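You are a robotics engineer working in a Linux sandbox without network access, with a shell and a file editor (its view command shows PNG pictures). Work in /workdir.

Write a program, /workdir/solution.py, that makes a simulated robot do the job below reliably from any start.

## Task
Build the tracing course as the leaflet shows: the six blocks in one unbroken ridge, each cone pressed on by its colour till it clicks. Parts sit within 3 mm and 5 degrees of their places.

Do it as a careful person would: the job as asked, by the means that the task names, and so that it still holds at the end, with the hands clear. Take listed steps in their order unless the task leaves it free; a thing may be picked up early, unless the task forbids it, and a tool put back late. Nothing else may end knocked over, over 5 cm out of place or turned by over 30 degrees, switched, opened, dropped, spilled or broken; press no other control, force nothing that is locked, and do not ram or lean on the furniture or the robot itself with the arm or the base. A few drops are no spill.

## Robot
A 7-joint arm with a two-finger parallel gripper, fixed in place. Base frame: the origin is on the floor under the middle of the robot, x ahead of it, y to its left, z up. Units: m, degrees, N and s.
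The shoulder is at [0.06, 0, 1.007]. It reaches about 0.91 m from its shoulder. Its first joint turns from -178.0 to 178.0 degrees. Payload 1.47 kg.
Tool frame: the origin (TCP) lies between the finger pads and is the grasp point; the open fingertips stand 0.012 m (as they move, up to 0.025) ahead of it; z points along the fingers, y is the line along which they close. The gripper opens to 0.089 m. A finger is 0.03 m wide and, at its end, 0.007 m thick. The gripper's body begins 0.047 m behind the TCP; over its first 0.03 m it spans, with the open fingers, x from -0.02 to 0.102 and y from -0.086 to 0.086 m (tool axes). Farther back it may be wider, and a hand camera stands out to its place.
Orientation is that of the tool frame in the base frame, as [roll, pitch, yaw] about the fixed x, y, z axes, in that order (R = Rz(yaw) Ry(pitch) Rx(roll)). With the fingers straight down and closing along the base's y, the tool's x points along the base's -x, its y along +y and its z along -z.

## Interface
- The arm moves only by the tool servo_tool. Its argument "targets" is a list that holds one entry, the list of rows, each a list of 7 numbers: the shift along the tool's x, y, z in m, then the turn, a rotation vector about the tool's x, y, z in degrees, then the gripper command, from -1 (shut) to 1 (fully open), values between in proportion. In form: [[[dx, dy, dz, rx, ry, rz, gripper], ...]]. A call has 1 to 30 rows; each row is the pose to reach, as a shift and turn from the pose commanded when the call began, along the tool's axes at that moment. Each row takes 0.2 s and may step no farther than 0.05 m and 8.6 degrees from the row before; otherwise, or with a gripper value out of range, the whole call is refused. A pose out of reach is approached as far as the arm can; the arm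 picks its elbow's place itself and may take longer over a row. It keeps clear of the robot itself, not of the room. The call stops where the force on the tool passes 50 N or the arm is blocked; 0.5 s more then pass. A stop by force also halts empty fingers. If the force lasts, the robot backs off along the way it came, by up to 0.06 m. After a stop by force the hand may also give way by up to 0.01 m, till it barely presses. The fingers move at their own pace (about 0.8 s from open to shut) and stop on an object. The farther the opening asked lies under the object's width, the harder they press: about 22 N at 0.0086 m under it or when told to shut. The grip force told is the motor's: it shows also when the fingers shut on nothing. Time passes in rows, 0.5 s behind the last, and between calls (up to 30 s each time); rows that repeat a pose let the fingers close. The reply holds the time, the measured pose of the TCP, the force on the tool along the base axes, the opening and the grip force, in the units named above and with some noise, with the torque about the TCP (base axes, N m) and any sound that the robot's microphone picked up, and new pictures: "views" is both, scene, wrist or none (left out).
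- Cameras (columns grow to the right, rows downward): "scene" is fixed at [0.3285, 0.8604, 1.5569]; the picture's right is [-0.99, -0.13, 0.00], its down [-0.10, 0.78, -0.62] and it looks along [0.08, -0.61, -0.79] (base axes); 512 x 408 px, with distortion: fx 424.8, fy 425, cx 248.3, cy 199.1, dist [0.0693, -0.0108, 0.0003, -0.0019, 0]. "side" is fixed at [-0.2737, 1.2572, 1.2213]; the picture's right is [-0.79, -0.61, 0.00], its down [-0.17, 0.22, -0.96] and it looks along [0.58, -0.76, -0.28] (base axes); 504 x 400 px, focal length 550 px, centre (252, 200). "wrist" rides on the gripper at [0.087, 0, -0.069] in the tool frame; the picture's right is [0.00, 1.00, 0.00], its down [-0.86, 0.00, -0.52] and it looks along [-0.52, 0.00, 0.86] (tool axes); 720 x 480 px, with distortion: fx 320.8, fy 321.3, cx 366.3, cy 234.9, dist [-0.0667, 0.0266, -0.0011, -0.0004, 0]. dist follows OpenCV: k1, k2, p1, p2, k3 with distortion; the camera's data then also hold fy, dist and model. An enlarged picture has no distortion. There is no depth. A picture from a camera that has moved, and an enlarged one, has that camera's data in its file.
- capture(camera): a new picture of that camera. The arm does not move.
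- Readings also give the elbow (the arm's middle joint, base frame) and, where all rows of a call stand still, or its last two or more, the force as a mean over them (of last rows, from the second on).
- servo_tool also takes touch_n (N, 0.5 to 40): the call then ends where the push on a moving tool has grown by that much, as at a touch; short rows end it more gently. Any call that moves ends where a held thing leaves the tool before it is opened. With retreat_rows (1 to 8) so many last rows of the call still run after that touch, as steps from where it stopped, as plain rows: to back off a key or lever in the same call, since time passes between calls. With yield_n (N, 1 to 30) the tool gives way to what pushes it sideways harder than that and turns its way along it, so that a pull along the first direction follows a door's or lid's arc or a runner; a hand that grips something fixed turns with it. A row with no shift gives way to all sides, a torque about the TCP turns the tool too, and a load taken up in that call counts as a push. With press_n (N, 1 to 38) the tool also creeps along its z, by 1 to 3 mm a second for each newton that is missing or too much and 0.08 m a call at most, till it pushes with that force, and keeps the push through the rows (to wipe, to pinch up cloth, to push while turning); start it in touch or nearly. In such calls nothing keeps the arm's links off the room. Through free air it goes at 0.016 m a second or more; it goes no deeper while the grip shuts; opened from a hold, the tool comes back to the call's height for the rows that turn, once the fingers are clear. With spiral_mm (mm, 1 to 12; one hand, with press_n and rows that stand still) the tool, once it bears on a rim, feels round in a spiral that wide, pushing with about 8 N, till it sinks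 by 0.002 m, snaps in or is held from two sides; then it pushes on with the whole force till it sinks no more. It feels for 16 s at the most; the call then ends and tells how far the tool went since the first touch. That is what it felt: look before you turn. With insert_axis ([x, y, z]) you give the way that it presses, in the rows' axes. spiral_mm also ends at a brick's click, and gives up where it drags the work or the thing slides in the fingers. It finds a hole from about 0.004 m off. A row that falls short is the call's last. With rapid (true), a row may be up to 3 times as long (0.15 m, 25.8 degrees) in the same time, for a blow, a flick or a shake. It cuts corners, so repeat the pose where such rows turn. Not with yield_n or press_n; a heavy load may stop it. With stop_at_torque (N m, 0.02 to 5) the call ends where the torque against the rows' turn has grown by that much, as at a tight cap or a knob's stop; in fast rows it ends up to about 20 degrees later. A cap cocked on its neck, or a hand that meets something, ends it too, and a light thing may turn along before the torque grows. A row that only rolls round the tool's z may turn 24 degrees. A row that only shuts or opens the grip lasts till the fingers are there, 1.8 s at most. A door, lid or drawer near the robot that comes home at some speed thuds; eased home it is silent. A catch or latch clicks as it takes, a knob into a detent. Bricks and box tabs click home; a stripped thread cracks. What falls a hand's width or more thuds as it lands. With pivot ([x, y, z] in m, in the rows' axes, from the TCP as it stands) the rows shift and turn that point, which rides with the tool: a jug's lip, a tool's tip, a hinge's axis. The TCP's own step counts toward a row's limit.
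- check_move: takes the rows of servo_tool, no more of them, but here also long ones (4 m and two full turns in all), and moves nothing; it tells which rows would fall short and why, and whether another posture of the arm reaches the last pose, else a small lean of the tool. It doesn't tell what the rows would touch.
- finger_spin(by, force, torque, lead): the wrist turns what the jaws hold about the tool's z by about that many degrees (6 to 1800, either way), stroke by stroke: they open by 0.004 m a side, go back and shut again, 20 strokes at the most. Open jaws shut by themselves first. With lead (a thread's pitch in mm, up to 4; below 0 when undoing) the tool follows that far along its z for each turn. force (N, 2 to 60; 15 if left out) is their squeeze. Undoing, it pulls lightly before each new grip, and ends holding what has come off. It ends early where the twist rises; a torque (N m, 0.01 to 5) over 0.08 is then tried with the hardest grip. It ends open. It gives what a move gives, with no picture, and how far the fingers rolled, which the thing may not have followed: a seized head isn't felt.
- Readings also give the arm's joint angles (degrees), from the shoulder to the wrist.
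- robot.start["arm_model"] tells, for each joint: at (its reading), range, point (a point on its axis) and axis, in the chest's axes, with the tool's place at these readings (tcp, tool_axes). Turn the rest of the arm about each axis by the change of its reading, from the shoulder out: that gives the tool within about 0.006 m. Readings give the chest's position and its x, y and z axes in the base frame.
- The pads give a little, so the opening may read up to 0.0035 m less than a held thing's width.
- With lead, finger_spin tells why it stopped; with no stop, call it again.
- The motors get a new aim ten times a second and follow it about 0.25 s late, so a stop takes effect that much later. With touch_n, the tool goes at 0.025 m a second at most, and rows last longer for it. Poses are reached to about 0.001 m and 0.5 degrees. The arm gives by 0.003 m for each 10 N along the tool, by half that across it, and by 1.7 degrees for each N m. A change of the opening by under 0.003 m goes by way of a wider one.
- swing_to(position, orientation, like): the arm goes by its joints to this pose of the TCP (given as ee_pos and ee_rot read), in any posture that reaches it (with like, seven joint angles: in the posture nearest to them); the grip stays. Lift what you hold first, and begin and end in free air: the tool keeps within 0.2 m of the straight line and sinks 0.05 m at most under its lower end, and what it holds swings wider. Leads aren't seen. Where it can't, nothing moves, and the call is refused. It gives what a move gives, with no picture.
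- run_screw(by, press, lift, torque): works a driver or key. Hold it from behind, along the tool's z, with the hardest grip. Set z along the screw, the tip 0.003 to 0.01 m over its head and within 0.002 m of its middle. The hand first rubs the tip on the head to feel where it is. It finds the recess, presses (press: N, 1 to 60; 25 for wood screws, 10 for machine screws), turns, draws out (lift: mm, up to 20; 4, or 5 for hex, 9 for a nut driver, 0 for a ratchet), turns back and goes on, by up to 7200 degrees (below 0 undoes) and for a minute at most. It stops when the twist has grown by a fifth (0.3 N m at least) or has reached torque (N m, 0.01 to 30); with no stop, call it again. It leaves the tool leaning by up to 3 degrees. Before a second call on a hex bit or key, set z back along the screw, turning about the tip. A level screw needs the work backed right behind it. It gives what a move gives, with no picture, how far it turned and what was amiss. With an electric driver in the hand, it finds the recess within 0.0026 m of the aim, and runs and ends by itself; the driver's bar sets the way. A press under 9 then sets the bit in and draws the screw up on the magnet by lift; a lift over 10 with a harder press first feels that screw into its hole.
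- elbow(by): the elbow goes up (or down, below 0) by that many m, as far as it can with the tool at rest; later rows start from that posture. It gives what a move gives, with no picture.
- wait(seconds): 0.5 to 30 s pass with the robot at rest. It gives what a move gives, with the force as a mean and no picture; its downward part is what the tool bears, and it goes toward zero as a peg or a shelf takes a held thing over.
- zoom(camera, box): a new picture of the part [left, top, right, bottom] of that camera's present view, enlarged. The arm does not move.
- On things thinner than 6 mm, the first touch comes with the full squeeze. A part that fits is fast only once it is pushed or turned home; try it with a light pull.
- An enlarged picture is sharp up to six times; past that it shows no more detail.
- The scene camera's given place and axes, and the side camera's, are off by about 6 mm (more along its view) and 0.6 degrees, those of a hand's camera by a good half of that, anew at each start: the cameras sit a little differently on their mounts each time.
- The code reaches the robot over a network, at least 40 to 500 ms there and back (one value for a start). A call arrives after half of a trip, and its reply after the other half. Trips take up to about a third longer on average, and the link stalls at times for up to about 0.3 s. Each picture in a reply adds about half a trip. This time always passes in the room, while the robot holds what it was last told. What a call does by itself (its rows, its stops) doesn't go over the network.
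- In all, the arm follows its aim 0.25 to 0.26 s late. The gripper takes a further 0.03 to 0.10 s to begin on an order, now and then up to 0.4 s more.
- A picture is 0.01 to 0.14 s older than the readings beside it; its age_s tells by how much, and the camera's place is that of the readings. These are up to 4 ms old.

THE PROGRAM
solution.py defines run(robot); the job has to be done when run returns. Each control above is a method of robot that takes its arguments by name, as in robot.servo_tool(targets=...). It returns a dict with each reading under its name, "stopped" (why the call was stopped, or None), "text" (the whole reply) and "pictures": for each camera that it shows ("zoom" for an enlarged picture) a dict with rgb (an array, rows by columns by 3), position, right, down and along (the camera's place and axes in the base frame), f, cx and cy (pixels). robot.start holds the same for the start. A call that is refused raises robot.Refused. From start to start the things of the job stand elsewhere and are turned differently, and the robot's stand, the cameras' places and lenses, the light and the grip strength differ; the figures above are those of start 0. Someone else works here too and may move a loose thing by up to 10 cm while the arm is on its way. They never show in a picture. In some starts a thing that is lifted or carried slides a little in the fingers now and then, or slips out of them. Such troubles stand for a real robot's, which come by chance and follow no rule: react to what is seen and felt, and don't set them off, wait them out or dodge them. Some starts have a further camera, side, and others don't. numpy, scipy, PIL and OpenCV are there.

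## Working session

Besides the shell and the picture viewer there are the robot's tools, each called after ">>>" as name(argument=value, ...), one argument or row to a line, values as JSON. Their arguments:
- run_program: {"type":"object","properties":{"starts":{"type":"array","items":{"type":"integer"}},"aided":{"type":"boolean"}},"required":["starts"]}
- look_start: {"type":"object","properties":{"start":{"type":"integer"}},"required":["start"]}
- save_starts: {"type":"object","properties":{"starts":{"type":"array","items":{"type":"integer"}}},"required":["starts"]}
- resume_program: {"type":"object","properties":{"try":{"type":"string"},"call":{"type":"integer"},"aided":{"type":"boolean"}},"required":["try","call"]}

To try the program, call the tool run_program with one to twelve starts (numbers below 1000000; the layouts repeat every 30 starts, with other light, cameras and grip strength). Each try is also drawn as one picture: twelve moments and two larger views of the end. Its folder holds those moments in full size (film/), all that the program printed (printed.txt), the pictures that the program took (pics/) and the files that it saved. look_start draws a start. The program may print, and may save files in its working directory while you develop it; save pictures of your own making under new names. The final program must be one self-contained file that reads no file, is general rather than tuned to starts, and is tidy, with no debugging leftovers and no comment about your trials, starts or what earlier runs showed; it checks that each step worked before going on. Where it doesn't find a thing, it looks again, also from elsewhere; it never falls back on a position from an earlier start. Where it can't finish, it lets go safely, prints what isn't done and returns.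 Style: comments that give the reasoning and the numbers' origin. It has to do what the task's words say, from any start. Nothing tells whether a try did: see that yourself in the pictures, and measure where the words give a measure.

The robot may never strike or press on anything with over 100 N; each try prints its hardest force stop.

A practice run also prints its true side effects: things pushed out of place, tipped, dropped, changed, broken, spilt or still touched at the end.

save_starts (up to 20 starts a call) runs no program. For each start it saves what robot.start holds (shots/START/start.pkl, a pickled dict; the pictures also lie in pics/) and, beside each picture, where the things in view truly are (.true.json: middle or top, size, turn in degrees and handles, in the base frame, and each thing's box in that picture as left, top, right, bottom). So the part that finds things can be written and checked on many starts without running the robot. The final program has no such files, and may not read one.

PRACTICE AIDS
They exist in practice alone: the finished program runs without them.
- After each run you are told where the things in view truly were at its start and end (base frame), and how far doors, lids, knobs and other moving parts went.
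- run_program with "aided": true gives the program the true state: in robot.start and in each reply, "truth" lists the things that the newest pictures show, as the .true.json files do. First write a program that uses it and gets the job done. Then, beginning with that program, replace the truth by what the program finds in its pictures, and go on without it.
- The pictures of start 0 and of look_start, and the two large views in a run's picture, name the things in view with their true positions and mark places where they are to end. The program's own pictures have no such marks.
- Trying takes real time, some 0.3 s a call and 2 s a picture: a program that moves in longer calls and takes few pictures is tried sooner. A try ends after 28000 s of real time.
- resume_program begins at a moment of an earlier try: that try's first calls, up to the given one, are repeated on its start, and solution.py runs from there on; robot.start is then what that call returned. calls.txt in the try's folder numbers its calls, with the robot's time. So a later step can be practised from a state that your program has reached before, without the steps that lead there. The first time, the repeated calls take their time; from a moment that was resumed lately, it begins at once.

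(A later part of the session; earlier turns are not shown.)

```bash
cd /workdir && cat src/c3_find.py src/d_arm.py
```

```text
# ---------------------------------------------------------------- finding the parts

def filled(mask):
    """A colour mask with the black line and the dark socket filled in."""
    closed = cv2.morphologyEx(np.uint8(mask), cv2.MORPH_CLOSE, np.ones((5, 5), np.uint8))
    return ndimage.binary_fill_holes(closed)


def carve(views, colour, points, doubtful):
    """Those of the points that no picture shows in another colour, and two in this one.

    The hand and the doubtful (shape, pose) pairs, which bear that colour too, say nothing.
    """
    hits = np.zeros(len(points))
    for view in views:
        mask = filled(view.masks[colour])
        silent = view.cover(view.fingers(), 10) | (mask & view.cover(doubtful, 2))
        if colour != 'orange':      # a cone may be hidden behind a block
            silent |= filled(view.masks['orange'])
        vote = sample(np.where(silent, 0, np.where(mask, 1, -1)), view.project(points))
        points, hits = points[vote > -0.5], (hits + (vote > 0.5))[vote > -0.5]
    return points[hits >= 2]


def lumps(points, radius, count):
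    """The middles of the densest clusters of points, seen from above."""
    middles = []
    while len(points) > 12 and len(middles) < count:
        tree = cKDTree(points[:, :2])
        middle = tree.data[tree.query_ball_point(tree.data, 0.8 * radius, return_length=True).argmax()]
        for _ in range(4):
            middle = tree.data[norm(tree.data - middle) < 1.2 * radius].mean(0)
        middles.append(middle)
        points = points[norm(tree.data - middle) > 1.5 * radius]
    return middles


def outline_distance(view, colour):
    """For each pixel, how far off the outline of that colour is; nan where the hand is."""
    mask = np.uint8(filled(view.masks[colour]))
    distance = sum(cv2.distanceTransform(m, cv2.DIST_L2, 3) for m in (mask, 1 - mask))
    return np.where(view.cover(view.fingers(), 6), np.nan, distance).astype(np.float32)


FLAT = np.eye(4)[None]
# A part that leans on something: a fit finds it from within some 10 degrees.
ASLANT = frame(rot([lean * rot(way * Z) @ X for lean, count in ((0, 1), (15, 6), (30, 12))
                    for way in np.arange(count) * 360 / count]))


def likely_poses(part, spots, leans, views, distances):
    """Of all ways to lie at the spots, those that best meet the colour's outlines."""
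    turns = flat(0, 0, 0, np.arange(0, 360, 15.0))
    poses = (leans[:, None, None] @ turns @ part.rests[:, None]).reshape(-1, 4, 4)
    feet = np.c_[apply(poses, part.centre[None])[:, 0, :2], apply(poses, part.corners)[..., 2].min(1)]
    poses = np.concatenate([shifted(poses, spot - feet) for spot in spots])
    total, seen = np.zeros((2, len(poses)))
    for view, distance in zip(views, distances):
        which, edge, _ = edges_facing(view, part.edges[::2], poses)
        points = part.edges[::2][edge, 0]
        points = np.einsum('nab,nb->na', poses[which, :3, :3], points) + poses[which, :3, 3]
        miss = sample(distance, view.project(points), np.nan)
        known = np.isfinite(miss)
        total += np.bincount(which[known], np.minimum(miss[known], 5), len(poses))
        seen += np.bincount(which[known], minlength=len(poses))
    miss = ((total + 15) / (seen + 3)).reshape(-1, len(turns))
    dips = np.flatnonzero((miss <= np.roll(miss, 1, 1)) & (miss <= np.roll(miss, -1, 1)))
    return poses[dips[np.argsort(miss.ravel()[dips])[:15 + len(leans)]]]


def judge(part, poses, views, others, held=False):
    """How well each pose explains the pictures: 1 for a true outline, 0 for one 1 mm off.

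    A black line where one is due adds up to 1 more, and its lack takes that much off.
    """
    total, seen = np.zeros((2, len(poses)))
    for view in views:
        covered = np.float32(view.cover(others, 1))
        which, offset, clear, J, _ = measure(view, part, poses, 4, covered, held)
        miss = offset / np.maximum(1, norm(J[:, :3]) * MM)      # in mm, or pixels if coarser
        total += np.bincount(which, clear * (1 - np.minimum(miss ** 2, 4)) - (1 - clear), len(poses))
        seen += np.bincount(which, minlength=len(poses))

        eyes = apply(inv(poses), view.camera[None, :3, 3])
        which, at = np.nonzero(np.sum(unit(eyes - part.line[:, 0]) * part.line[:, 1], -1) > 0.25)
        points = apply(poses[which], part.line[at, :1] + np.outer([0, -4, 4], Y * MM))
        pixels = view.project(points)
        keep = (view.contains(pixels[:, 0], 4) & ~hidden(part, part.line[at, 0], eyes[which, 0], -0.4 * MM)
                & (sample(covered, pixels[:, 0]) == 0) & ~behind_hand(view, points[:, 0], held))
        red = sample(view.rgb, pixels[keep])[..., 0] + 1
        # Blurred in a far picture, the line is still a third darker than the ridge.
        dark = np.clip(3 * (1 - red[:, 0] / red[:, 1:].min(1)), 0, 1)
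        total += np.bincount(which[keep], 4 * (2 * dark - 1), len(poses))
    return total / (seen + 10)


LOOSE = stiffness(4 * MM, 8)        # lets a fit find a part that leans on something


def read_lump(part, spots, leans, views, distances, others):
    """The part's best poses at these spots, and their scores, the best first."""
    poses = likely_poses(part, spots, leans, views, distances)
    for reaches in (6, 4, 3), (3, 2, 2):
        poses = fit(part, poses, views, LOOSE, others, reaches)
    scores = judge(part, poses, views, others)
    scores[norm(apply(poses, part.centre[None])[:, 0, :2] - spots[0][:2]) > 16 * MM] = -9
    return poses[np.argsort(-scores)], -np.sort(-scores)


def identify(parts, lumps, leans, views, others):
    """Give each of the like-coloured parts the lump and pose that it fits best.

    lumps: for each, its spot on every level that it may lie on. Returns for each part
    found its pose, its score, and its lead over the best other reading of that lump.
    """
    if not lumps:
        return {}
    distances = [outline_distance(view, parts[0].colour) for view in views]
    readings = [[read_lump(part, spots, leans, views, distances, others) for spots in lumps]
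                for part in parts]
    table = np.array([[scores[0] for _, scores in row] for row in readings])
    found = {}
    for i, j in zip(*linear_sum_assignment(table, maximize=True)):
        poses, scores = readings[i][j]
        rivals = [*np.delete(table[:, j], i), *scores[apart(parts[i], poses, poses[0]) > 8 * MM], -1]
        found[parts[i]] = poses[0], scores[0], scores[0] - max(rivals)
    return found


def find_parts(world, views, leans):
    """Look for the parts whose places are not known, within 0.42 m of the board's middle."""
    ticks = np.arange(-0.42, 0.42, 4 * MM)
    points = grid(ticks, ticks, np.arange(6, 50, 6) * MM) + [*world.board_pose[:2, 3], world.bench]
    found = {}
    for colour in 'orange', 'green', 'red':
        parts = [part for part in world.parts if part.colour == colour and part not in world.poses]
        if parts:
            middles = lumps(carve(views, colour, points, world.coloured()), 20 * MM, len(parts) + 3)
            spots = [[np.r_[middle, level] for level in world.levels(middle)] for middle in middles]
            found.update(identify(parts, spots, leans, views, world.placed()))
    return found


def apart(part, poses, pose):
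    """How far the farthest corner lies from where it would at the other pose."""
    points = Z * [[0], [CONE_HEIGHT]] if part.is_cone else part.corners
    return norm(apply(poses, points) - apply(pose, points)).max(-1)


def lies_flat(part, pose):
    """Whether the part lies on one of its sides; a fit tells its tilt to 2 degrees."""
    if part.is_cone:
        return abs((angle(pose[:3, 2], Z) + 45) % 90 - 45) < 5
    return angle(part.rests[:, 2, :3], pose[2, :3]).min() < 5


def settled(part, pose):
    """The pose made exactly level if the part lies on one of its sides.

    A cone's spin does not show: it is chosen so that its y is level.
    """
    R = pose[:3, :3]
    if part.is_cone:
        y = unit(np.cross(R[:, 2], -Z + 1e-6 * X))
        R = np.c_[np.cross(y, R[:, 2]), y, R[:, 2]]
    if lies_flat(part, pose):
        ups = part.rests[:, 2, :3] @ R.T
        R = swing(ups[ups[:, 2].argmax()], Z) @ R
    return frame(R, apply(pose, part.centre[None])[0] - R @ part.centre)


# ---------------------------------------------------------------- the arm

ROW_SHIFT, ROW_TURN, CALL_ROWS = 0.04, 8.0, 30      # a little under the rows' limits


class Arm:
    """Kinematics from the robot's own model, and moves in base coordinates."""

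    def __init__(self, robot, listener):
        self.robot, self.listener = robot, listener
        model = robot.start['arm_model']
        chest = frame(np.transpose(robot.start['chest axes']), robot.start['chest position'])
        self.rest = np.array(model['at'])
        self.points = apply(chest, np.array(model['point']))
        self.axes = unit(np.array(model['axis']) @ chest[:3, :3].T)
        self.tcp = chest @ frame(np.transpose(model['tool_axes']), model['tcp'])
        self.low, self.high = np.transpose(model['range']) + [[4], [-4]]
        self.low[3] = 33            # the elbow is straight at 23: keep 2.5 mm of reach in hand
        self.shoulder = self.points[0]
        # The wrist is where the tool's axis passes nearest to the sixth joint.
        self.wrist_back = (self.tcp[:3, 3] - self.points[5]) @ self.tcp[:3, 2]
        wrist = self.tcp[:3, 3] - self.wrist_back * self.tcp[:3, 2]
        self.wrist_reach = norm(np.diff([self.shoulder, self.points[3], self.points[5], wrist], axis=0)).sum()
        self.grip = 1.0
        self.failures = []          # tool poses not to be planned for again
        self.read(robot.start)

    def read(self, reply):
        R = Rotation.from_euler('xyz', reply['ee_rot'], degrees=True).as_matrix()
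        self.pose = frame(R, reply['ee_pos'])
        self.joints = np.array(reply['joint angles'], float)
        self.gap = reply['finger_gap']
        self.stopped = reply['stopped']
        for sound in re.findall(r'\w+', reply.get('heard') or ''):
            self.listener(sound)

    def chain(self, joints):
        """For postures (n, 7): each joint's place and axis, and the tool's pose."""
        turns = rot(self.axes * (joints - self.rest)[..., None])
        links = frame(turns, self.points - np.einsum('njab,jb->nja', turns, self.points))
        for i in range(1, 7):
            links[:, i] = links[:, i - 1] @ links[:, i]
        R = links[..., :3, :3]
        return (np.einsum('njab,jb->nja', R, self.points) + links[..., :3, 3],
                np.einsum('njab,jb->nja', R, self.axes), links[:, 6] @ self.tcp)

    def solve(self, poses, joints=None, steps=30):
        """Postures that reach the poses (n, 4, 4), and whether they do.

        From given postures the joints move as little as they can, as the robot's own
        do. Otherwise it takes the usual posture: the arm in the upright plane through
        the wrist, and the last joint wherever it falls.
        """
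        free = joints is None
        if free:
            out = poses[:, :3, 3] - 0.2 * poses[:, :3, 2] - self.shoulder
            joints = np.tile([0.0, 20, 0, 100, 0, 55, 0], (len(poses), 1))
            joints[:, 0] = np.degrees(np.arctan2(out[:, 1], out[:, 0]))
            tool = self.chain(joints)[2][:, :3, :3]
            rest = np.swapaxes(swing(tool[..., 2], poses[:, :3, 2]) @ tool, 1, 2) @ poses[:, :3, :3]
            joints[:, 6] = np.degrees(np.arctan2(rest[:, 1, 0], rest[:, 0, 0]))
        weight = np.array([1, 1, 1, 0.3, 0.3, 0.3])             # 1 rad counts as 0.3 m
        for step in range(steps + 1):
            points, axes, tool = self.chain(joints)
            turn = rotvec(poses[:, :3, :3] @ np.swapaxes(tool[:, :3, :3], 1, 2))
            error = np.c_[poses[:, :3, 3] - tool[:, :3, 3], np.radians(turn)] * weight
            if step == steps:
                return joints, norm(error) < 1.5 * MM
            J = np.concatenate([np.cross(axes, tool[:, None, :3, 3] - points), axes], 2) * weight
            # The spare freedom keeps the elbow up and the forearm unrolled; a joint
            # at its end leaves the work to the others.
            wish = np.radians(joints) * [0, 0, -0.2, 0, -0.05, 0, 0] * (free and step < steps - 4)
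            push = np.einsum('njk,nk->nj', J, error)
            J[((joints <= self.low) & (push < 0)) | ((joints >= self.high) & (push > 0))] = 0
            rest = error - np.einsum('njk,nj->nk', J, wish)
            gram = np.swapaxes(J, 1, 2) @ J + 2e-4 * np.eye(6)
            change = np.degrees(wish + (J @ np.linalg.solve(gram, rest[..., None]))[..., 0])
            joints = joints + change / np.maximum(1, abs(change).max(1, keepdims=True) / 20)
            if free and step < steps // 2:
                joints[:, 6] = (joints[:, 6] + 180) % 360 - 180
            joints = np.clip(joints, self.low, self.high)

    def strain(self, joints):
        """From 0 up to 1 as a posture nears a joint's limit, or a straight wrist."""
        spare = np.minimum(joints - self.low, self.high - joints).min(-1)
        return np.clip(1 - np.minimum(spare / 12, abs(joints[:, 5]) / 25), 0, 1)

    def follow(self, path, joints):
        """Postures along a path of near poses, or None if the arm cannot follow it."""
        postures = []
        for pose in path:
            found, reached = self.solve(pose[None], joints[None], steps=6)
            if not reached[0] or abs(found[0] - joints).max() > 40:
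                return None
            joints = found[0]
            postures.append(joints)
        return np.array(postures)

    def rows(self, path):
        steps = inv(self.pose) @ np.asarray(path)
        turns = rotvec(steps[:, :3, :3])
        for before, turn in zip(turns, turns[1:]):      # carry on past half a turn
            if norm(turn - before) > 180:
                turn -= 360 * unit(turn)
        return np.c_[steps[:, :3, 3], turns, np.full(len(steps), self.grip)]

    def can_follow(self, path):
        """The robot's own verdict on reach and on clashes with itself."""
        picks = np.unique(np.linspace(0, len(path) - 1, 24).round().astype(int))
        reply = self.robot.check_move(targets=[self.rows(path)[picks].tolist()])
        return 'would fall short' not in reply

    def failed_at(self, tools):
        """Which tool poses are much like one that has failed before."""
        alike = np.zeros(len(tools), bool)
        for failure in self.failures:
            miss = departure(tools, failure)
            alike |= (norm(miss[:, :3]) < 15 * MM) & (norm(miss[:, 3:]) < np.radians(8))
        return alike

    def call(self, rows, **options):
        """A stop is expected only of a call that feels its way, as the options ask."""
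        self.read(self.robot.servo_tool(targets=[np.asarray(rows).tolist()], **options))
        if self.stopped and not options:
            raise Trouble(self.stopped)

    def run(self, path, **options):
        """Go through near poses and settle; ends early, with .stopped set, at a touch.

        Rows count from the commanded pose, which in free air is the measured one.
        """
        path = [*path, path[-1]]
        while path:
            rows = self.rows(path[:CALL_ROWS])
            # Far from the call's first pose, rotation vectors overstate a row's turn.
            late = (norm(rows[1:, 3:6]) > 170) | (norm(np.diff(rows[:, 3:6], axis=0)) > 8.5)
            count = 1 + np.argmax([*late, True])
            self.call(rows[:count], **options)
            path = [] if self.stopped else path[count:]

    def move(self, pose, shift=ROW_SHIFT, **options):
        self.run(line(self.pose, pose, shift), **options)

    def rise(self, pose):
        """Go up to this pose, unless it is as good as reached."""
        if pose[2, 3] > self.pose[2, 3] + 3 * MM:
            self.move(pose, 20 * MM)

    def stay(self, rows, **options):
        """Rows that stand still: unlike a move, they add no error to the pose."""
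        self.call([[0, 0, 0, 0, 0, 0, self.grip]] * rows, **options)

    def set_gap(self, gap):
        grip = float(np.clip(2 * gap / FULL_GAP - 1, -1, 1))
        if grip != self.grip:
            self.grip = grip
            self.stay(2)

    def swing_to(self, pose):
        """Go by the joints, to the usual posture for this pose."""
        angles = Rotation.from_matrix(pose[:3, :3]).as_euler('xyz', degrees=True)
        try:
            self.read(self.robot.swing_to(position=pose[:3, 3].tolist(), orientation=angles.tolist(),
                                          like=self.solve(pose[None])[0][0].tolist()))
        except self.robot.Refused as refusal:
            raise Trouble(f'the arm cannot swing there ({refusal})') from None


def line(a, b, shift=ROW_SHIFT):
    """Poses from a (left out) to b, a row apart."""
    turn, way = rotvec(b[:3, :3] @ a[:3, :3].T), b[:3, 3] - a[:3, 3]
    count = int(max(norm(way) / shift, norm(turn) / ROW_TURN)) + 1
    shares = np.arange(1, count + 1)[:, None] / count
    return frame(rot(shares * turn) @ a[:3, :3], a[:3, 3] + shares * way)
```

```bash
cd /workdir && cat src/e_plan.py
```

```text
# ---------------------------------------------------------------- room for the hand

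OPENING = 10 * MM       # the fingers open this much wider than the part
TRAVEL = 100 * MM       # height over the bench for crossing it: the built peak stands 82 mm
OVER_ALL = 290 * MM     # and for passing over the leaflet, 265 mm tall
TIGHT, NEAR, EASY, WIDE = 2, 4, 6, 14       # margins, mm
NO_LOAD = np.zeros((0, 3))          # a load is the corners of a held part in the tool frame


class Terrain:
    """The height of everything on the bench in 1 mm cells, widened by each margin.

    What is over it is free, and stays free on any way straight up.
    """
    HALF = 1000

    def __init__(self, things, bench, shoulder):
        heights = np.full((2 * self.HALF,) * 2, bench, np.float32)
        for shape, pose in things:
            for corners, planes in zip(shape.pieces, shape.planes):
                cells = self.cells(apply(pose, corners))
                (i0, j0), (i1, j1) = cells.min(0), cells.max(0) + 1
                normals = planes[:, :3] @ pose[:3, :3].T + 1e-7 * Z
                xy = (grid(range(i0, i1), range(j0, j1)) - self.HALF) * MM - pose[:2, 3]
                z = pose[2, 3] - (xy @ normals[:, :2].T + planes[:, 3]) / normals[:, 2]
                top, bottom = z[:, normals[:, 2] > 0].min(1), z[:, normals[:, 2] < 0].max(1)
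                patch = heights[i0:i1, j0:j1]
                np.maximum(patch, np.where(top >= bottom, top, 0).reshape(patch.shape), out=patch)
        # The robot's own column, 75 mm in radius.
        cv2.circle(heights, self.cells(shoulder)[::-1].tolist(), 75, shoulder[2], -1)
        self.maps = {m: cv2.dilate(heights, cv2.getStructuringElement(cv2.MORPH_ELLIPSE, (2 * m + 1,) * 2))
                     for m in (TIGHT, NEAR, EASY, WIDE)}

    def lower(self, drop):
        for heights in self.maps.values():
            heights -= drop

    def cells(self, points):
        return np.clip(np.rint(points[..., :2] / MM).astype(int) + self.HALF, 0, 2 * self.HALF - 1)

    def room(self, points, margin):
        """How high the lowest of the points (..., n, 3) is over the widened heights."""
        cells = self.cells(points)
        return (points[..., 2] - self.maps[margin][cells[..., 0], cells[..., 1]]).min(-1)


class Level:
    """Stands in for the terrain where a part would lie on open ground."""

    @staticmethod
    def room(points, margin):
        return points[..., 2].min(-1)


def box_net(boxes, pitch, edges_only):
    """Points on the boxes' faces, or on their edges alone."""
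    nets = []
    for low, high in boxes:
        net = grid(*[np.linspace(a, b, int(np.ceil((b - a) / pitch)) + 1) for a, b in zip(low, high)])
        nets.append(net[np.sum((net == low) | (net == high), 1) > edges_only])
    return np.concatenate(nets)


@lru_cache
def hand_points(width, fine):
    """Points on the fingers and on the rest of the hand, from open to shut on this width."""
    boxes = hand_boxes(width, width + OPENING)
    if fine:
        return box_net(boxes[:FINGER_BOXES], 3.5 * MM, False), box_net(boxes[FINGER_BOXES:], 9 * MM, False)
    return box_net(boxes[:2], 15 * MM, True), box_corners(boxes[2:]).reshape(-1, 3)


def hand_cost(terrain, tools, width, fine):
    """0 for tool poses with ample room, more for tight ones, inf where the hand would touch."""
    fingers, body = (apply(tools, points) for points in hand_points(width, fine))
    fits = (terrain.room(fingers, TIGHT) > 2.5 * MM) & (terrain.room(body, EASY) > 6 * MM)
    cost = (np.clip(1 - terrain.room(fingers, NEAR) / (6 * MM), 0, 1)
            + np.clip(1 - terrain.room(body, WIDE) / (15 * MM), 0, 1))
    return np.where(fits, cost, np.inf)


def arm_clear(arm, terrain, joints):
    """Whether the wrist and forearm, as balls 65 mm in radius, keep off the terrain."""
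    points, _, tool = arm.chain(joints)
    middles = [tool[:, :3, 3] - back * tool[:, :3, 2] for back in (0.21, 0.25)]
    middles += [points[:, 5] + share * (points[:, 3] - points[:, 5]) for share in (0, 0.15, 0.3)]
    ball = 65 * MM * unit(grid([-1, 0, 1], [-1, 0, 1], [-1, 0]))
    return terrain.room((np.stack(middles, 1)[:, :, None] + ball).reshape(len(joints), -1, 3), WIDE) > 0


def lack(tools, floor, load, terrain):
    """How much higher hand and load must be to clear the floor, and any terrain by 20 mm."""
    points = apply(tools, np.concatenate([*hand_points(BLOCK_LENGTH, True), load]))
    under = floor - points[..., 2].min(-1)
    return np.maximum(under, 20 * MM - terrain.room(points, WIDE)) if terrain else under


def way_up(tool):
    """Up in the plane of the pads, so that a leaning part stays between them; 1 in z."""
    closing = tool[:3, 1]
    up = Z - closing * np.clip(closing[2], -0.5, 0.5)
    return up / up[2]


def raised(tool, floor, load=NO_LOAD, terrain=None):
    """The tool pose moved up till it lacks no height."""
    for _ in range(2):
        tool = shifted(tool, way_up(tool) * max(0, lack(tool, floor, load, terrain)))
    return tool


def crossing(arm, terrain, goal, floor, load):
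    """The way to the goal as evenly turning joints would take it, lifted over all things."""
    target = arm.solve(goal[None])[0][0]
    poses = arm.chain(np.linspace(arm.joints, target, int(abs(target - arm.joints).max()) + 3))[2]
    poses[0], poses[-1] = arm.pose, goal
    rise = lack(poses, floor, load, terrain).clip(-np.inf if len(load) else 0)
    rise[[0, -1]] = 0
    # Climb at 45 degrees, to be up 15 mm ahead of need: rows cut corners. A turn
    # counts by the fingers' own way, 30 mm from their middle.
    steps = departure(poses[1:], poses[:-1])
    gone = np.cumsum([0, *(norm(steps[:, :2]) + 30 * MM * norm(steps[:, 3:]))])
    heights = (poses[:, 2, 3] + rise - (abs(gone - gone[:, None]) - 15 * MM).clip(0)).max(1)
    if not len(load):
        heights = poses[:, 2, 3] + ndimage.maximum_filter1d(rise, 5)
    poses[1:-1, 2, 3] = heights[1:-1]
    path, shift = [arm.pose], ROW_SHIFT / 2 if len(load) else ROW_SHIFT
    for pose, after in zip(poses[1:], [*poses[2:], None]):      # keep as few as rows can span
        if after is None or len(line(path[-1], after, shift)) > 1:
            path += list(line(path[-1], pose, shift))
    return np.array(path[1:])


def travel(arm, world, goal, load=NO_LOAD):
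    """Bring the hand to over the goal, in a posture that can go down to it.

    A load goes no higher than the things under it need: a part that falls far can
    bounce off the bench.
    """
    terrain, floor = world.terrain(), world.bench if len(load) else world.floor()
    start, hover = (raised(tool, floor, load, terrain if len(load) else None) for tool in (arm.pose, goal))
    descent = line(hover, goal, 20 * MM)

    def try_way(end, then=(), drift=np.inf):
        way = crossing(arm, terrain, end, floor, load)
        postures = arm.follow([*way, *then], arm.joints)
        if postures is None or not arm_clear(arm, terrain, postures).all():
            return False
        elbows = arm.chain(np.array([postures[len(way) - 1], arm.solve(end[None])[0][0]]))[0][:, 3]
        if norm(elbows[0] - elbows[1]) > drift or not arm.can_follow([*way, *then]):
            return False
        arm.run(way)
        return True

    arm.rise(start)
    if try_way(hover, descent, drift=0.18):
        return
    # Rows let the elbow wander. A swing high over the bench, where nothing is in its
    # way, puts it back on top.
    out = unit((goal[:3, 3] - arm.shoulder) * [1, 1, 0])
    home = frame(np.c_[out, np.cross(out, Z), -Z], [*(arm.shoulder + 0.4 * out)[:2], world.bench + 0.4])
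    if not try_way(home):
        arm.rise(raised(arm.pose, world.bench + OVER_ALL + 50 * MM, load))      # a swing may sink by 50 mm
    arm.swing_to(home)
    if not try_way(hover, descent):
        arm.failures.append(goal)
        raise Trouble('the arm finds no way there')


# ---------------------------------------------------------------- choosing grasps

REGRASP = 2.5           # the cost of setting a part down and taking it anew


class Grasps:
    """All ways to hold a part: the tool's pose in its frame, the width, and a cost."""

    def __init__(self, part, with_pinches):
        poses, widths, costs = [], [], []
        holds = part.holds + part.pinches * with_pinches
        for hold, side, tilt in itertools.product(holds, (1, -1), range(0, 360, 10)):
            if part.is_cone and side < 0 and not hold.axis[2]:      # its spins cover that
                continue
            z = rot(tilt * hold.axis) @ (X if hold.axis[2] else -Z)
            R = np.c_[np.cross(side * hold.axis, z), side * hold.axis, z]
            x, y, depth = (hold.cells @ R).T
            # The middle of the pads' ends, across and along the fingers. The part
            # stays 6 mm short of the palm.
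            tip = finger_tip(hold.width)
            deepest = min((part.corners @ z).min() + tip + 41 * MM, depth.max() + 14 * MM)
            ends = grid((x.min() + x.max()) / 2 + np.arange(-18, 19, 2) * MM, y[:1],
                        np.arange(depth.min() + 5 * MM, deepest, 2 * MM))
            under = ((abs(x - ends[:, :1]) < PAD_WIDTH / 2 - MM) & (depth < ends[:, 2:] - MM)
                     & (depth > ends[:, 2:] - PAD_LENGTH))
            count = under.sum(1)
            middle = under @ hold.cells / np.maximum(count, 1)[:, None]
            lopsided = norm(middle - part.centre) + abs(middle @ R[:, 0] - ends[:, 0])
            cost = (hold.cost + 2 * np.maximum(0, 1 - count / hold.ample)
                    + 0.5 * (1 - count / len(hold.cells)) + lopsided / (30 * MM))
            good = count >= hold.least
            poses.append(frame(R, (ends[good] - Z * tip) @ R.T))
            widths.append(np.full(good.sum(), hold.width))
            costs.append(cost[good])
        self.poses, self.widths, self.costs = map(np.concatenate, (poses, widths, costs))


class Station:
    """A place for a part, and what it costs to hold it there, by spin and grasp.

    The costs begin as cheap lower bounds; check() makes some of them exact. With no
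    arm, reach is not asked for.
    """

    def __init__(self, part, grasps, pose, terrain, arm=None, floor=0.0, is_seat=False):
        self.grasps, self.terrain, self.arm = grasps, terrain, arm
        self.lift = Z * (floor - apply(pose, part.corners)[:, 2].min())
        self.poses = pose @ (part.spins if arm else part.spins[:1])
        along = np.einsum('kab,nb->kna', self.poses[:, :3, :3], grasps.poses[:, :3, 2])
        tilt = angle(along, -Z)
        self.cost = np.where(tilt < 72, (tilt / (25 if is_seat else 50)) ** 2, np.inf)
        self.checked = np.full(len(grasps.costs), arm is None)
        if arm:
            wrist = apply(self.poses, grasps.poses[:, :3, 3]) - arm.wrist_back * along
            self.cost[norm(wrist - arm.shoulder) > arm.wrist_reach] = np.inf
        if is_seat:
            # Best with the fingers closing across the row and the camera over its free end.
            axes = np.einsum('kb,nbc->knc', part.spins[:, 0, :3], grasps.poses[:, :3, :2])
            free_end = -1 if part.colour == 'green' else 1
            self.cost += 0.6 * abs(axes[..., 1]) + 0.2 * (1 - free_end * axes[..., 0]) + 0.3 * (tilt > 8)
        self.base_cost = self.cost.copy()
        self.rate(np.arange(len(grasps.costs)), False)

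    def rate(self, indices, fine):
        for width in np.unique(self.grasps.widths[indices]):
            some = indices[self.grasps.widths[indices] == width]
            spin, at = np.nonzero(np.isfinite(self.cost[:, some]))
            at = some[at]
            tools = self.poses[spin] @ self.grasps.poses[at]
            cost = self.base_cost[spin, at] + hand_cost(self.terrain, tools, width, fine)
            self.cost[spin, at] = np.maximum(self.cost[spin, at], cost)

    def check(self, indices):
        indices = indices[~self.checked[indices]]
        self.checked[indices] = True
        self.rate(indices, True)
        spin, at = np.nonzero(np.isfinite(self.cost[:, indices]))
        if len(at):
            tools = self.poses[spin] @ self.grasps.poses[indices[at]]
            # With 8 mm of reach to spare, for what a closer look will correct.
            farther = shifted(tools, 8 * MM * unit(tools[:, :3, 3] - self.arm.shoulder))
            joints, low = self.arm.solve(farther)
            lifted, high = self.arm.solve(shifted(farther, self.lift), joints, steps=8)
            good = (low & high & arm_clear(self.arm, self.terrain, joints)
                    & arm_clear(self.arm, self.terrain, lifted) & ~self.arm.failed_at(tools))
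            self.cost[spin, indices[at]] += np.where(good, self.arm.strain(joints), np.inf)

    def pose_for(self, grasp):
        """The part's pose here, spun as suits that grasp best."""
        return self.poses[self.cost[:, grasp].argmin()]


def best_grasp(stations, extra=0.0, slack=0.25):
    """The grasp that suits all the stations best, to within slack, and its cost."""
    while True:
        total = stations[0].grasps.costs + extra + sum(s.cost.min(0) for s in stations)
        exact = np.all([s.checked for s in stations], 0)
        best = np.where(exact, total, np.inf).argmin()
        cost = total[best] if exact[best] else np.inf
        hopeful = np.flatnonzero(~exact & (total < cost - slack))
        if not len(hopeful):
            return best, cost
        hopeful = hopeful[np.argsort(total[hopeful])]
        # The most hopeful, and a spread of the rest: near-equal grasps fail alike.
        batch = np.unique(np.r_[hopeful[:24], hopeful[::len(hopeful) // 24 + 1]])
        for station in stations:
            station.check(batch)
            batch = batch[np.isfinite(station.cost[:, batch].min(0))]


@dataclass
class Step:
    """Take a part from one pose to another with one grasp."""
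    part: Part
    start: np.ndarray
    end: np.ndarray
    grasp: np.ndarray
    width: float
    is_seat: bool


class Planner:
    """Finds the next move of a part: to its seat, or to a spot where it lies better."""

    def __init__(self, world, arm, part, without=(), daring=False):
        self.world, self.arm, self.part = world, arm, part
        self.grasps = grasps_of(part, daring)
        self.terrain = world.terrain([part, *without])
        if daring:                  # the last resort: pinches, and 2 mm less clearance
            self.terrain.lower(2 * MM)
        self.here = self.station(world.poses[part])

    def station(self, pose, is_seat=False):
        return Station(self.part, self.grasps, pose, self.terrain, self.arm, self.world.floor(), is_seat)

    def step(self, there, grasp, is_seat=False):
        return Step(self.part, self.here.pose_for(grasp), there.pose_for(grasp),
                    self.grasps.poses[grasp], self.grasps.widths[grasp], is_seat)

    def parks(self, rest):
        for spot in self.world.free_spots(self.part):
            yield [self.station(flat(*spot, yaw) @ rest) for yaw in
                   ([0] if self.part.is_cone and rest[2, 2] > 0.9 else range(0, 360, 45))]

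    def toward_seat(self):
        """The first step of the cheapest way to the seat, or None."""
        seat = self.station(self.world.seat_of(self.part), True)
        grasp, best = best_grasp([self.here, seat])
        step = self.step(seat, grasp, True) if best < np.inf else None
        if best < REGRASP + 1:
            return step
        # On open ground, what remains to do from each way to lie, and with each grasp.
        ideals = [Station(self.part, self.grasps, rest, Level) for rest in self.part.rests]
        costs = np.array([ideal.cost[0] for ideal in ideals])
        to_go = np.array([best_grasp([seat, ideal])[1] for ideal in ideals])
        for _ in range(3):
            onward = (costs + to_go[:, None]).min(0) + REGRASP
            to_go = np.minimum(to_go, (costs + self.grasps.costs + onward).min(1))
        bounds = REGRASP + to_go + [best_grasp([self.here, ideal])[1] for ideal in ideals]
        for i in np.argsort(bounds):
            for parks in self.parks(self.part.rests[i]) if bounds[i] < best - 1.5 else ():
                for park in parks:
                    grasp, cost = best_grasp([self.here, park])
                    if cost + REGRASP + to_go[i] < best:
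                        cost += REGRASP + min(best_grasp([park, seat])[1], best_grasp([park], onward)[1])
                        if cost < best:
                            best, step = cost, self.step(park, grasp)
                if best < bounds[i] + 1.5:
                    break
        return step

    def aside(self):
        """A step that sets the part down on a free spot the way it lies, or None."""
        rests = self.part.rests
        for parks in self.parks(rests[np.argmax(rests[:, 2, :3] @ self.here.poses[0, 2, :3])]):
            for park in parks:
                grasp, cost = best_grasp([self.here, park])
                if cost < np.inf:
                    return self.step(park, grasp)
        return None


grasps_of = lru_cache(Grasps)


def next_step(world, arm, part):
    """The next move for this part, or for a loose one that is in its way."""
    step = Planner(world, arm, part).toward_seat()
    places = np.array([world.poses[part], world.seat_of(part)])[:, :3, 3]
    distance = {other: norm(places - world.poses[other][:3, 3]).min()
                for other in world.loose() if other is not part and other in world.poses}
    near = sorted((other for other in distance if distance[other] < 0.12), key=distance.get)
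    for movers in [[other] for other in near] + [near]:
        if not step and movers and Planner(world, arm, part, movers).toward_seat():
            step = Planner(world, arm, movers[0]).aside()
    step = step or Planner(world, arm, part, daring=True).aside()
    if not step:
        raise Trouble(f'no way found to take the {part.name} to its place')
    return step
```

```bash
cd /workdir && cat src/f_world.py src/g_look.py
```

```text
# ---------------------------------------------------------------- what is where

BENCH_GUESS = 0.74      # a usual bench height, to begin the search from


class World:
    """The things on the bench, as last seen."""

    def __init__(self, shoulder):
        self.shoulder = shoulder
        self.parts, self.base, self.patches = make_parts(), make_base(), make_patches()
        self.board, self.leaflet = make_board(), make_leaflet()
        self.bench = BENCH_GUESS
        self.board_pose = self.base_pose = self.leaflet_pose = None
        self.poses, self.seated, self.clicked = {}, set(), set()

    def floor(self):
        """The height for crossing the bench; over the leaflet's top till that is found."""
        return self.bench + (OVER_ALL if self.leaflet_pose is None else TRAVEL)

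    def seat_of(self, part):
        return self.base_pose @ part.seat

    def note(self, part, pose):
        """Record where a part is seen. In its seat it has 0.4 mm of play; the task allows 3."""
        self.seated.discard(part)
        self.poses[part] = settled(part, pose)
        if apart(part, pose, self.seat_of(part)) < 2.5 * MM and (part in self.clicked or not part.is_cone):
            self.seated.add(part)
            self.poses[part] = self.seat_of(part)

    def move_base(self, pose):
        self.base_pose = pose
        self.poses.update({part: self.seat_of(part) for part in self.seated})

    def course(self, without=()):
        return make_course(self.base, tuple(part for part in self.parts
                                            if part in self.seated and part not in without))

    def loose(self):
        return [part for part in self.parts if part not in self.seated]

    def placed(self, without=()):
        """(shape, pose) pairs of the parts whose places are known."""
        return [(part, pose) for part, pose in self.poses.items() if part not in without]

    def coloured(self):
        """(shape, pose) pairs of all that is known to bear the parts' colours."""
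        return [(self.leaflet, self.leaflet_pose), (self.patches, self.base_pose), *self.placed()]

    def levels(self, spot):
        """The heights that a part's lowest corner may rest at, near this spot."""
        levels = []
        for pose, size in ((self.base_pose, [BASE_LENGTH, BASE_WIDTH]),
                           (self.board_pose, [BOARD_LENGTH, BOARD_WIDTH])):
            x, y, _ = apply(inv(pose), np.array([[*spot, pose[2, 3]]]))[0]
            outside = (abs(np.array([x, y])) - np.divide(size, 2)).max()
            if outside < 5 * MM:
                levels.append(apply(pose, np.array([[x, y, 0]]))[0, 2])
            if outside < -15 * MM:
                return levels
        return levels + [self.bench]

    def terrain(self, without=()):
        fixtures = [(self.board, self.board_pose), (self.base, self.base_pose),
                    (self.leaflet, self.leaflet_pose)]
        things = [thing for thing in fixtures if thing[1] is not None] + self.placed(without)
        return Terrain(things, self.bench, self.shoulder)

    def free_spots(self, part, count=4):
        """Spots on the board with room round them, those at an easy reach first."""
        ticks = [np.arange(-size / 2 + 35 * MM, size / 2 - 34 * MM, 10 * MM)
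                 for size in (BOARD_LENGTH, BOARD_WIDTH)]
        spots = apply(self.board_pose, grid(*ticks, [0]))
        beside = abs(apply(inv(self.base_pose), spots)[:, :2]) - [BASE_LENGTH / 2, BASE_WIDTH / 2]
        room = norm(np.maximum(beside, 0))
        for other, pose in self.placed([part]):
            room = np.minimum(room, norm(spots[:, None, :2] - apply(pose, other.corners)[:, :2]).min(1))
        merit = np.minimum(room, 70 * MM) - 0.2 * abs(norm(spots[:, :2] - self.shoulder[:2]) - 0.47)
        merit[room < 40 * MM] = -np.inf
        chosen = []
        while len(chosen) < count and merit.max() > -np.inf:
            chosen.append(spots[merit.argmax()])
            merit[norm(spots - chosen[-1]) < 60 * MM] = -np.inf
        return chosen


# ---------------------------------------------------------------- looking

SURE, PLAUSIBLE = 0.3, 0.05     # scores of judge(); wrong shapes and places score under 0


class Eyes:
    """Looks with the hand camera and keeps the world up to date."""

    def __init__(self, robot, arm, world):
        self.robot, self.arm, self.world = robot, arm, world
        self.gains, self.mount = np.ones(3), np.eye(4)
        self.on_tool = inv(arm.pose) @ View(robot.start['pictures']['wrist'], 1).told
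        self.surveys = 0
        self.oddities = []          # spots of stray colour that a survey has looked into

    def capture(self, camera='wrist'):
        return self.robot.capture(camera=camera)['pictures'][camera]

    def view(self, picture):
        view = View(picture, self.gains, (make_hand(self.arm.gap), inv(self.on_tool)))
        view.camera = view.told @ self.mount
        return view

    def look(self):
        return self.view(self.capture())

    def pictures_of(self, target, stands):
        """Pictures of the target from those of the stands that the arm can take.

        A stand is the camera's side (0 is beyond the target, as seen from the robot),
        its height over the target, and the slants of its view to try.
        """
        out = unit((target - self.arm.shoulder) * [1, 1, 0])
        pictures, terrain = [], self.world.terrain()
        for side, height, slants in stands[::1 if self.arm.joints[6] < 0 else -1]:
            for slant in slants:
                right = rot(side * Z) @ np.cross(out, Z)
                along = rot(-slant * right) @ -Z
                camera = frame(np.c_[right, np.cross(along, right), along], target + along * height / along[2])
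                tool = raised(camera @ inv(self.on_tool), self.world.floor())
                if not (self.arm.solve(tool[None])[1][0]
                        and hand_cost(terrain, tool, BLOCK_LENGTH, True) == 0):
                    continue
                with suppress(Trouble):
                    travel(self.arm, self.world, tool)
                    pictures.append(self.capture())
                    break
        return pictures

    def find_kit(self):
        """Roughly where the board is: by the fixed camera, or else by a sweep of the hand's."""
        world = self.world
        if world.board_pose is not None:
            return world.board_pose[:3, 3]
        middle = np.r_[world.shoulder[:2], world.bench + BOARD_THICK]
        pictures = [self.capture('scene')]
        if self.surveys:
            for side in range(-120, 121, 40):
                pictures += self.pictures_of(middle + rot(side * Z) @ X * 0.5, [(0, 0.5, (0, -15))])
        views = [View(picture, white_balance(picture['rgb'])) for picture in pictures]
        return search_board(Plan(views, middle, 0.9, 10 * MM))[0][:3, 3]

    def survey(self):
        """Find everything anew, from a ring of stands that is turned a little each time."""
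        self.arm.rise(raised(self.arm.pose, self.world.floor()))
        self.arm.set_gap(0)         # shut fingers hide least
        middle = self.find_kit()
        turn = (0, 20, -20)[self.surveys % 3]
        self.surveys += 1
        stands = [(side + turn, 0.38, (28, 20, 12, 36)) for side in (-135, -45, 45, 135)]
        stands.insert(2, (turn, 0.52, (0, -10)))
        pictures = self.pictures_of(middle, stands)
        if len(pictures) < 3:
            self.world.board_pose = None
            raise Trouble('the kit cannot be seen from enough sides')
        self.gains = white_balance(np.concatenate([picture['rgb'] for picture in pictures]))
        views = [self.view(picture) for picture in pictures]
        self.locate_fixtures(views, middle)
        self.locate_parts(views)

    def locate_fixtures(self, views, middle):
        world = self.world
        board, score = search_board(Plan(views, middle, 0.3, 5 * MM))
        if score < 0.4:
            world.board_pose = None
            raise Trouble('the board is not found')
        middle, (x, y, _) = board[:3, 3], board[:3, 3] - world.shoulder
        base, _ = search_base(Plan(views, middle + 8 * MM * Z, 0.45, 4 * MM))
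        leaflet, _ = search_leaflet(Plan(views, middle - BOARD_THICK * Z, 0.6, 6 * MM),
                                    np.degrees(np.arctan2(y, x)))
        # Board and leaflet stand level; the base may lie aslant over the board's edge.
        level, aslant = stiffness(0.05, [0.05, 0.05, 10]), stiffness(0.02, [3, 3, 10])
        course, reaches = world.course(), (10, 8, 6, 4, 3, 2, 2, 2)
        if world.base_pose is not None:     # blocks on it mislead the search: try more guesses
            guesses = [world.base_pose, *shifted(base, np.outer([0, -12 * MM], Z))]
            guesses = fit(course, guesses, views, aslant, (), reaches)
            base = guesses[judge(course, guesses, views, ()).argmax()]
        things = [(world.board, board, level), (course, base, aslant), (world.leaflet, leaflet, level)]
        mount, (board, base, leaflet) = calibrate(things, views, self.mount, reaches)
        if judge(course, base[None], views, ())[0] < PLAUSIBLE:
            raise Trouble('the base is not found')
        self.mount, world.bench = mount, board[2, 3] - BOARD_THICK
        world.board_pose, world.leaflet_pose = board, leaflet
        world.move_base(base)

    def locate_parts(self, views):
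        """First the parts in their seats, then the plain ones, then the rest from nearer."""
        world = self.world
        world.poses = dict(world.placed(world.loose()))
        for part in list(world.seated):
            pose, score = self.refit(part, world.poses[part], views, stiffness(MM, 0.7))
            world.note(part, pose)
            if score < PLAUSIBLE or part not in world.seated:
                world.seated.discard(part)
                del world.poses[part]
        for part, (pose, score, lead) in find_parts(world, views, FLAT).items():
            if score > SURE and lead > 0.1 and lies_flat(part, pose):
                world.note(part, pose)
            else:
                stands = [(side, 0.2, (30, 15, 45)) for side in (-110, 0, 110)]
                views += map(self.view, self.pictures_of(pose[:3, 3], stands))
        for part, (pose, score, _) in find_parts(world, views, ASLANT).items():
            if score > PLAUSIBLE:
                world.note(part, pose)

    def refit(self, part, pose, views, prior):
        others = self.world.placed([part])
        poses = fit(part, pose, views, prior, others, (10, 6, 4, 3, 2, 2))
        return poses[0], judge(part, poses, views, others)[0]

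    def confirm(self, part, pose, view):
        """The pose of a part that is due here, made exact.

        One picture tells little of depth, so the height and tilt are kept nearly as known.
        """
        pose, score = self.refit(part, pose, [view], stiffness([5 * MM, 5 * MM, 0.5 * MM], [1, 1, 8]))
        if score < PLAUSIBLE:
            raise Trouble(f'the {part.name} is not where it was')
        return pose

    def check_clear(self, view, spot, held=()):
        """Make sure that no part has turned up within 70 mm of where the hand will go down."""
        world = self.world
        near = Shape()
        near.piece([circle(70 * MM, z) for z in (0, 40 * MM)])
        stray = ((view.masks['orange'] | view.masks['green'] | view.masks['red'])
                 & view.cover([(near, frame(p=spot))])
                 & ~view.cover([*world.coloured(), *held, *view.fingers()], 8))
        stray = ndimage.binary_opening(stray, np.ones((9, 9)))      # 5 mm across at the least
        if stray.any() and not any(norm(spot - other) < 20 * MM for other in self.oddities):
            self.oddities.append(spot)
            raise Trouble('something has been moved')

    def held_pose(self, part, guess, view):
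        """Where the part is in the tool frame, or None if it does not show there.

        The pads fix it across; along them it may have slid or turned. One picture
        tells little of depth, so a slide counts only if it fits clearly better.
        """
        tool = view.told @ inv(self.on_tool)
        firm = stiffness([0.7 * MM, MM, 0.7 * MM], 0.3, tool[:3, :3])
        loose = stiffness([2 * MM, MM, 2 * MM], [0.5, 5, 0.5], tool[:3, :3])
        slides = grid(np.array([-5, 0, 5]) * MM, [0], np.array([0, 5, 10, 15]) * MM,
                      [0], np.radians([-15, 0, 15]), [0])

        def distance(shape, pose):
            return norm(view.local(apply(pose, shape.centre[None]))[0])

        nearer = [other for other in self.world.placed([part])
                  if distance(*other) < distance(part, tool @ guess) + 10 * MM]
        slid = tool @ nudged(np.eye(4), slides) @ guess
        for reaches in (12, 8, 5), (3, 2, 2):
            slid = fit(part, slid, [view], loose, nearer, reaches, held=True)
        unmoved = fit(part, tool @ guess, [view], firm, nearer, (8, 5, 3, 2, 2), held=True)
        poses = np.concatenate([unmoved, slid])
        scores = judge(part, poses, [view], nearer, held=True)
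        scores[1:] -= 0.12
        return inv(tool) @ poses[scores.argmax()] if scores.max() > SURE else None

    def base_pose(self, view, part, pose):
        """The base as this picture shows it behind the part that is being seated.

        It may have been nudged; it counts as rocked only if that fits clearly better.
        """
        world = self.world
        course, others = world.course([part]), [*world.placed([part, *world.seated]), (part, pose)]
        priors = [stiffness([5 * MM, 5 * MM, height], [0.1, tilt, 3], world.base_pose[:3, :3])
                  for height, tilt in ((0.2 * MM, 0.05), (5 * MM, 3))]
        poses = np.concatenate([fit(course, world.base_pose, [view], prior, others, (12, 8, 5, 3, 2, 2))
                                for prior in priors])
        scores = judge(course, poses, [view], others) - [0, 0.15]
        if scores.max() < PLAUSIBLE:
            raise Trouble('the base is not where it was')
        if apart(course, poses[scores.argmax()], world.base_pose) > 2 * MM:
            world.move_base(poses[scores.argmax()])
        return poses[scores.argmax()]
```

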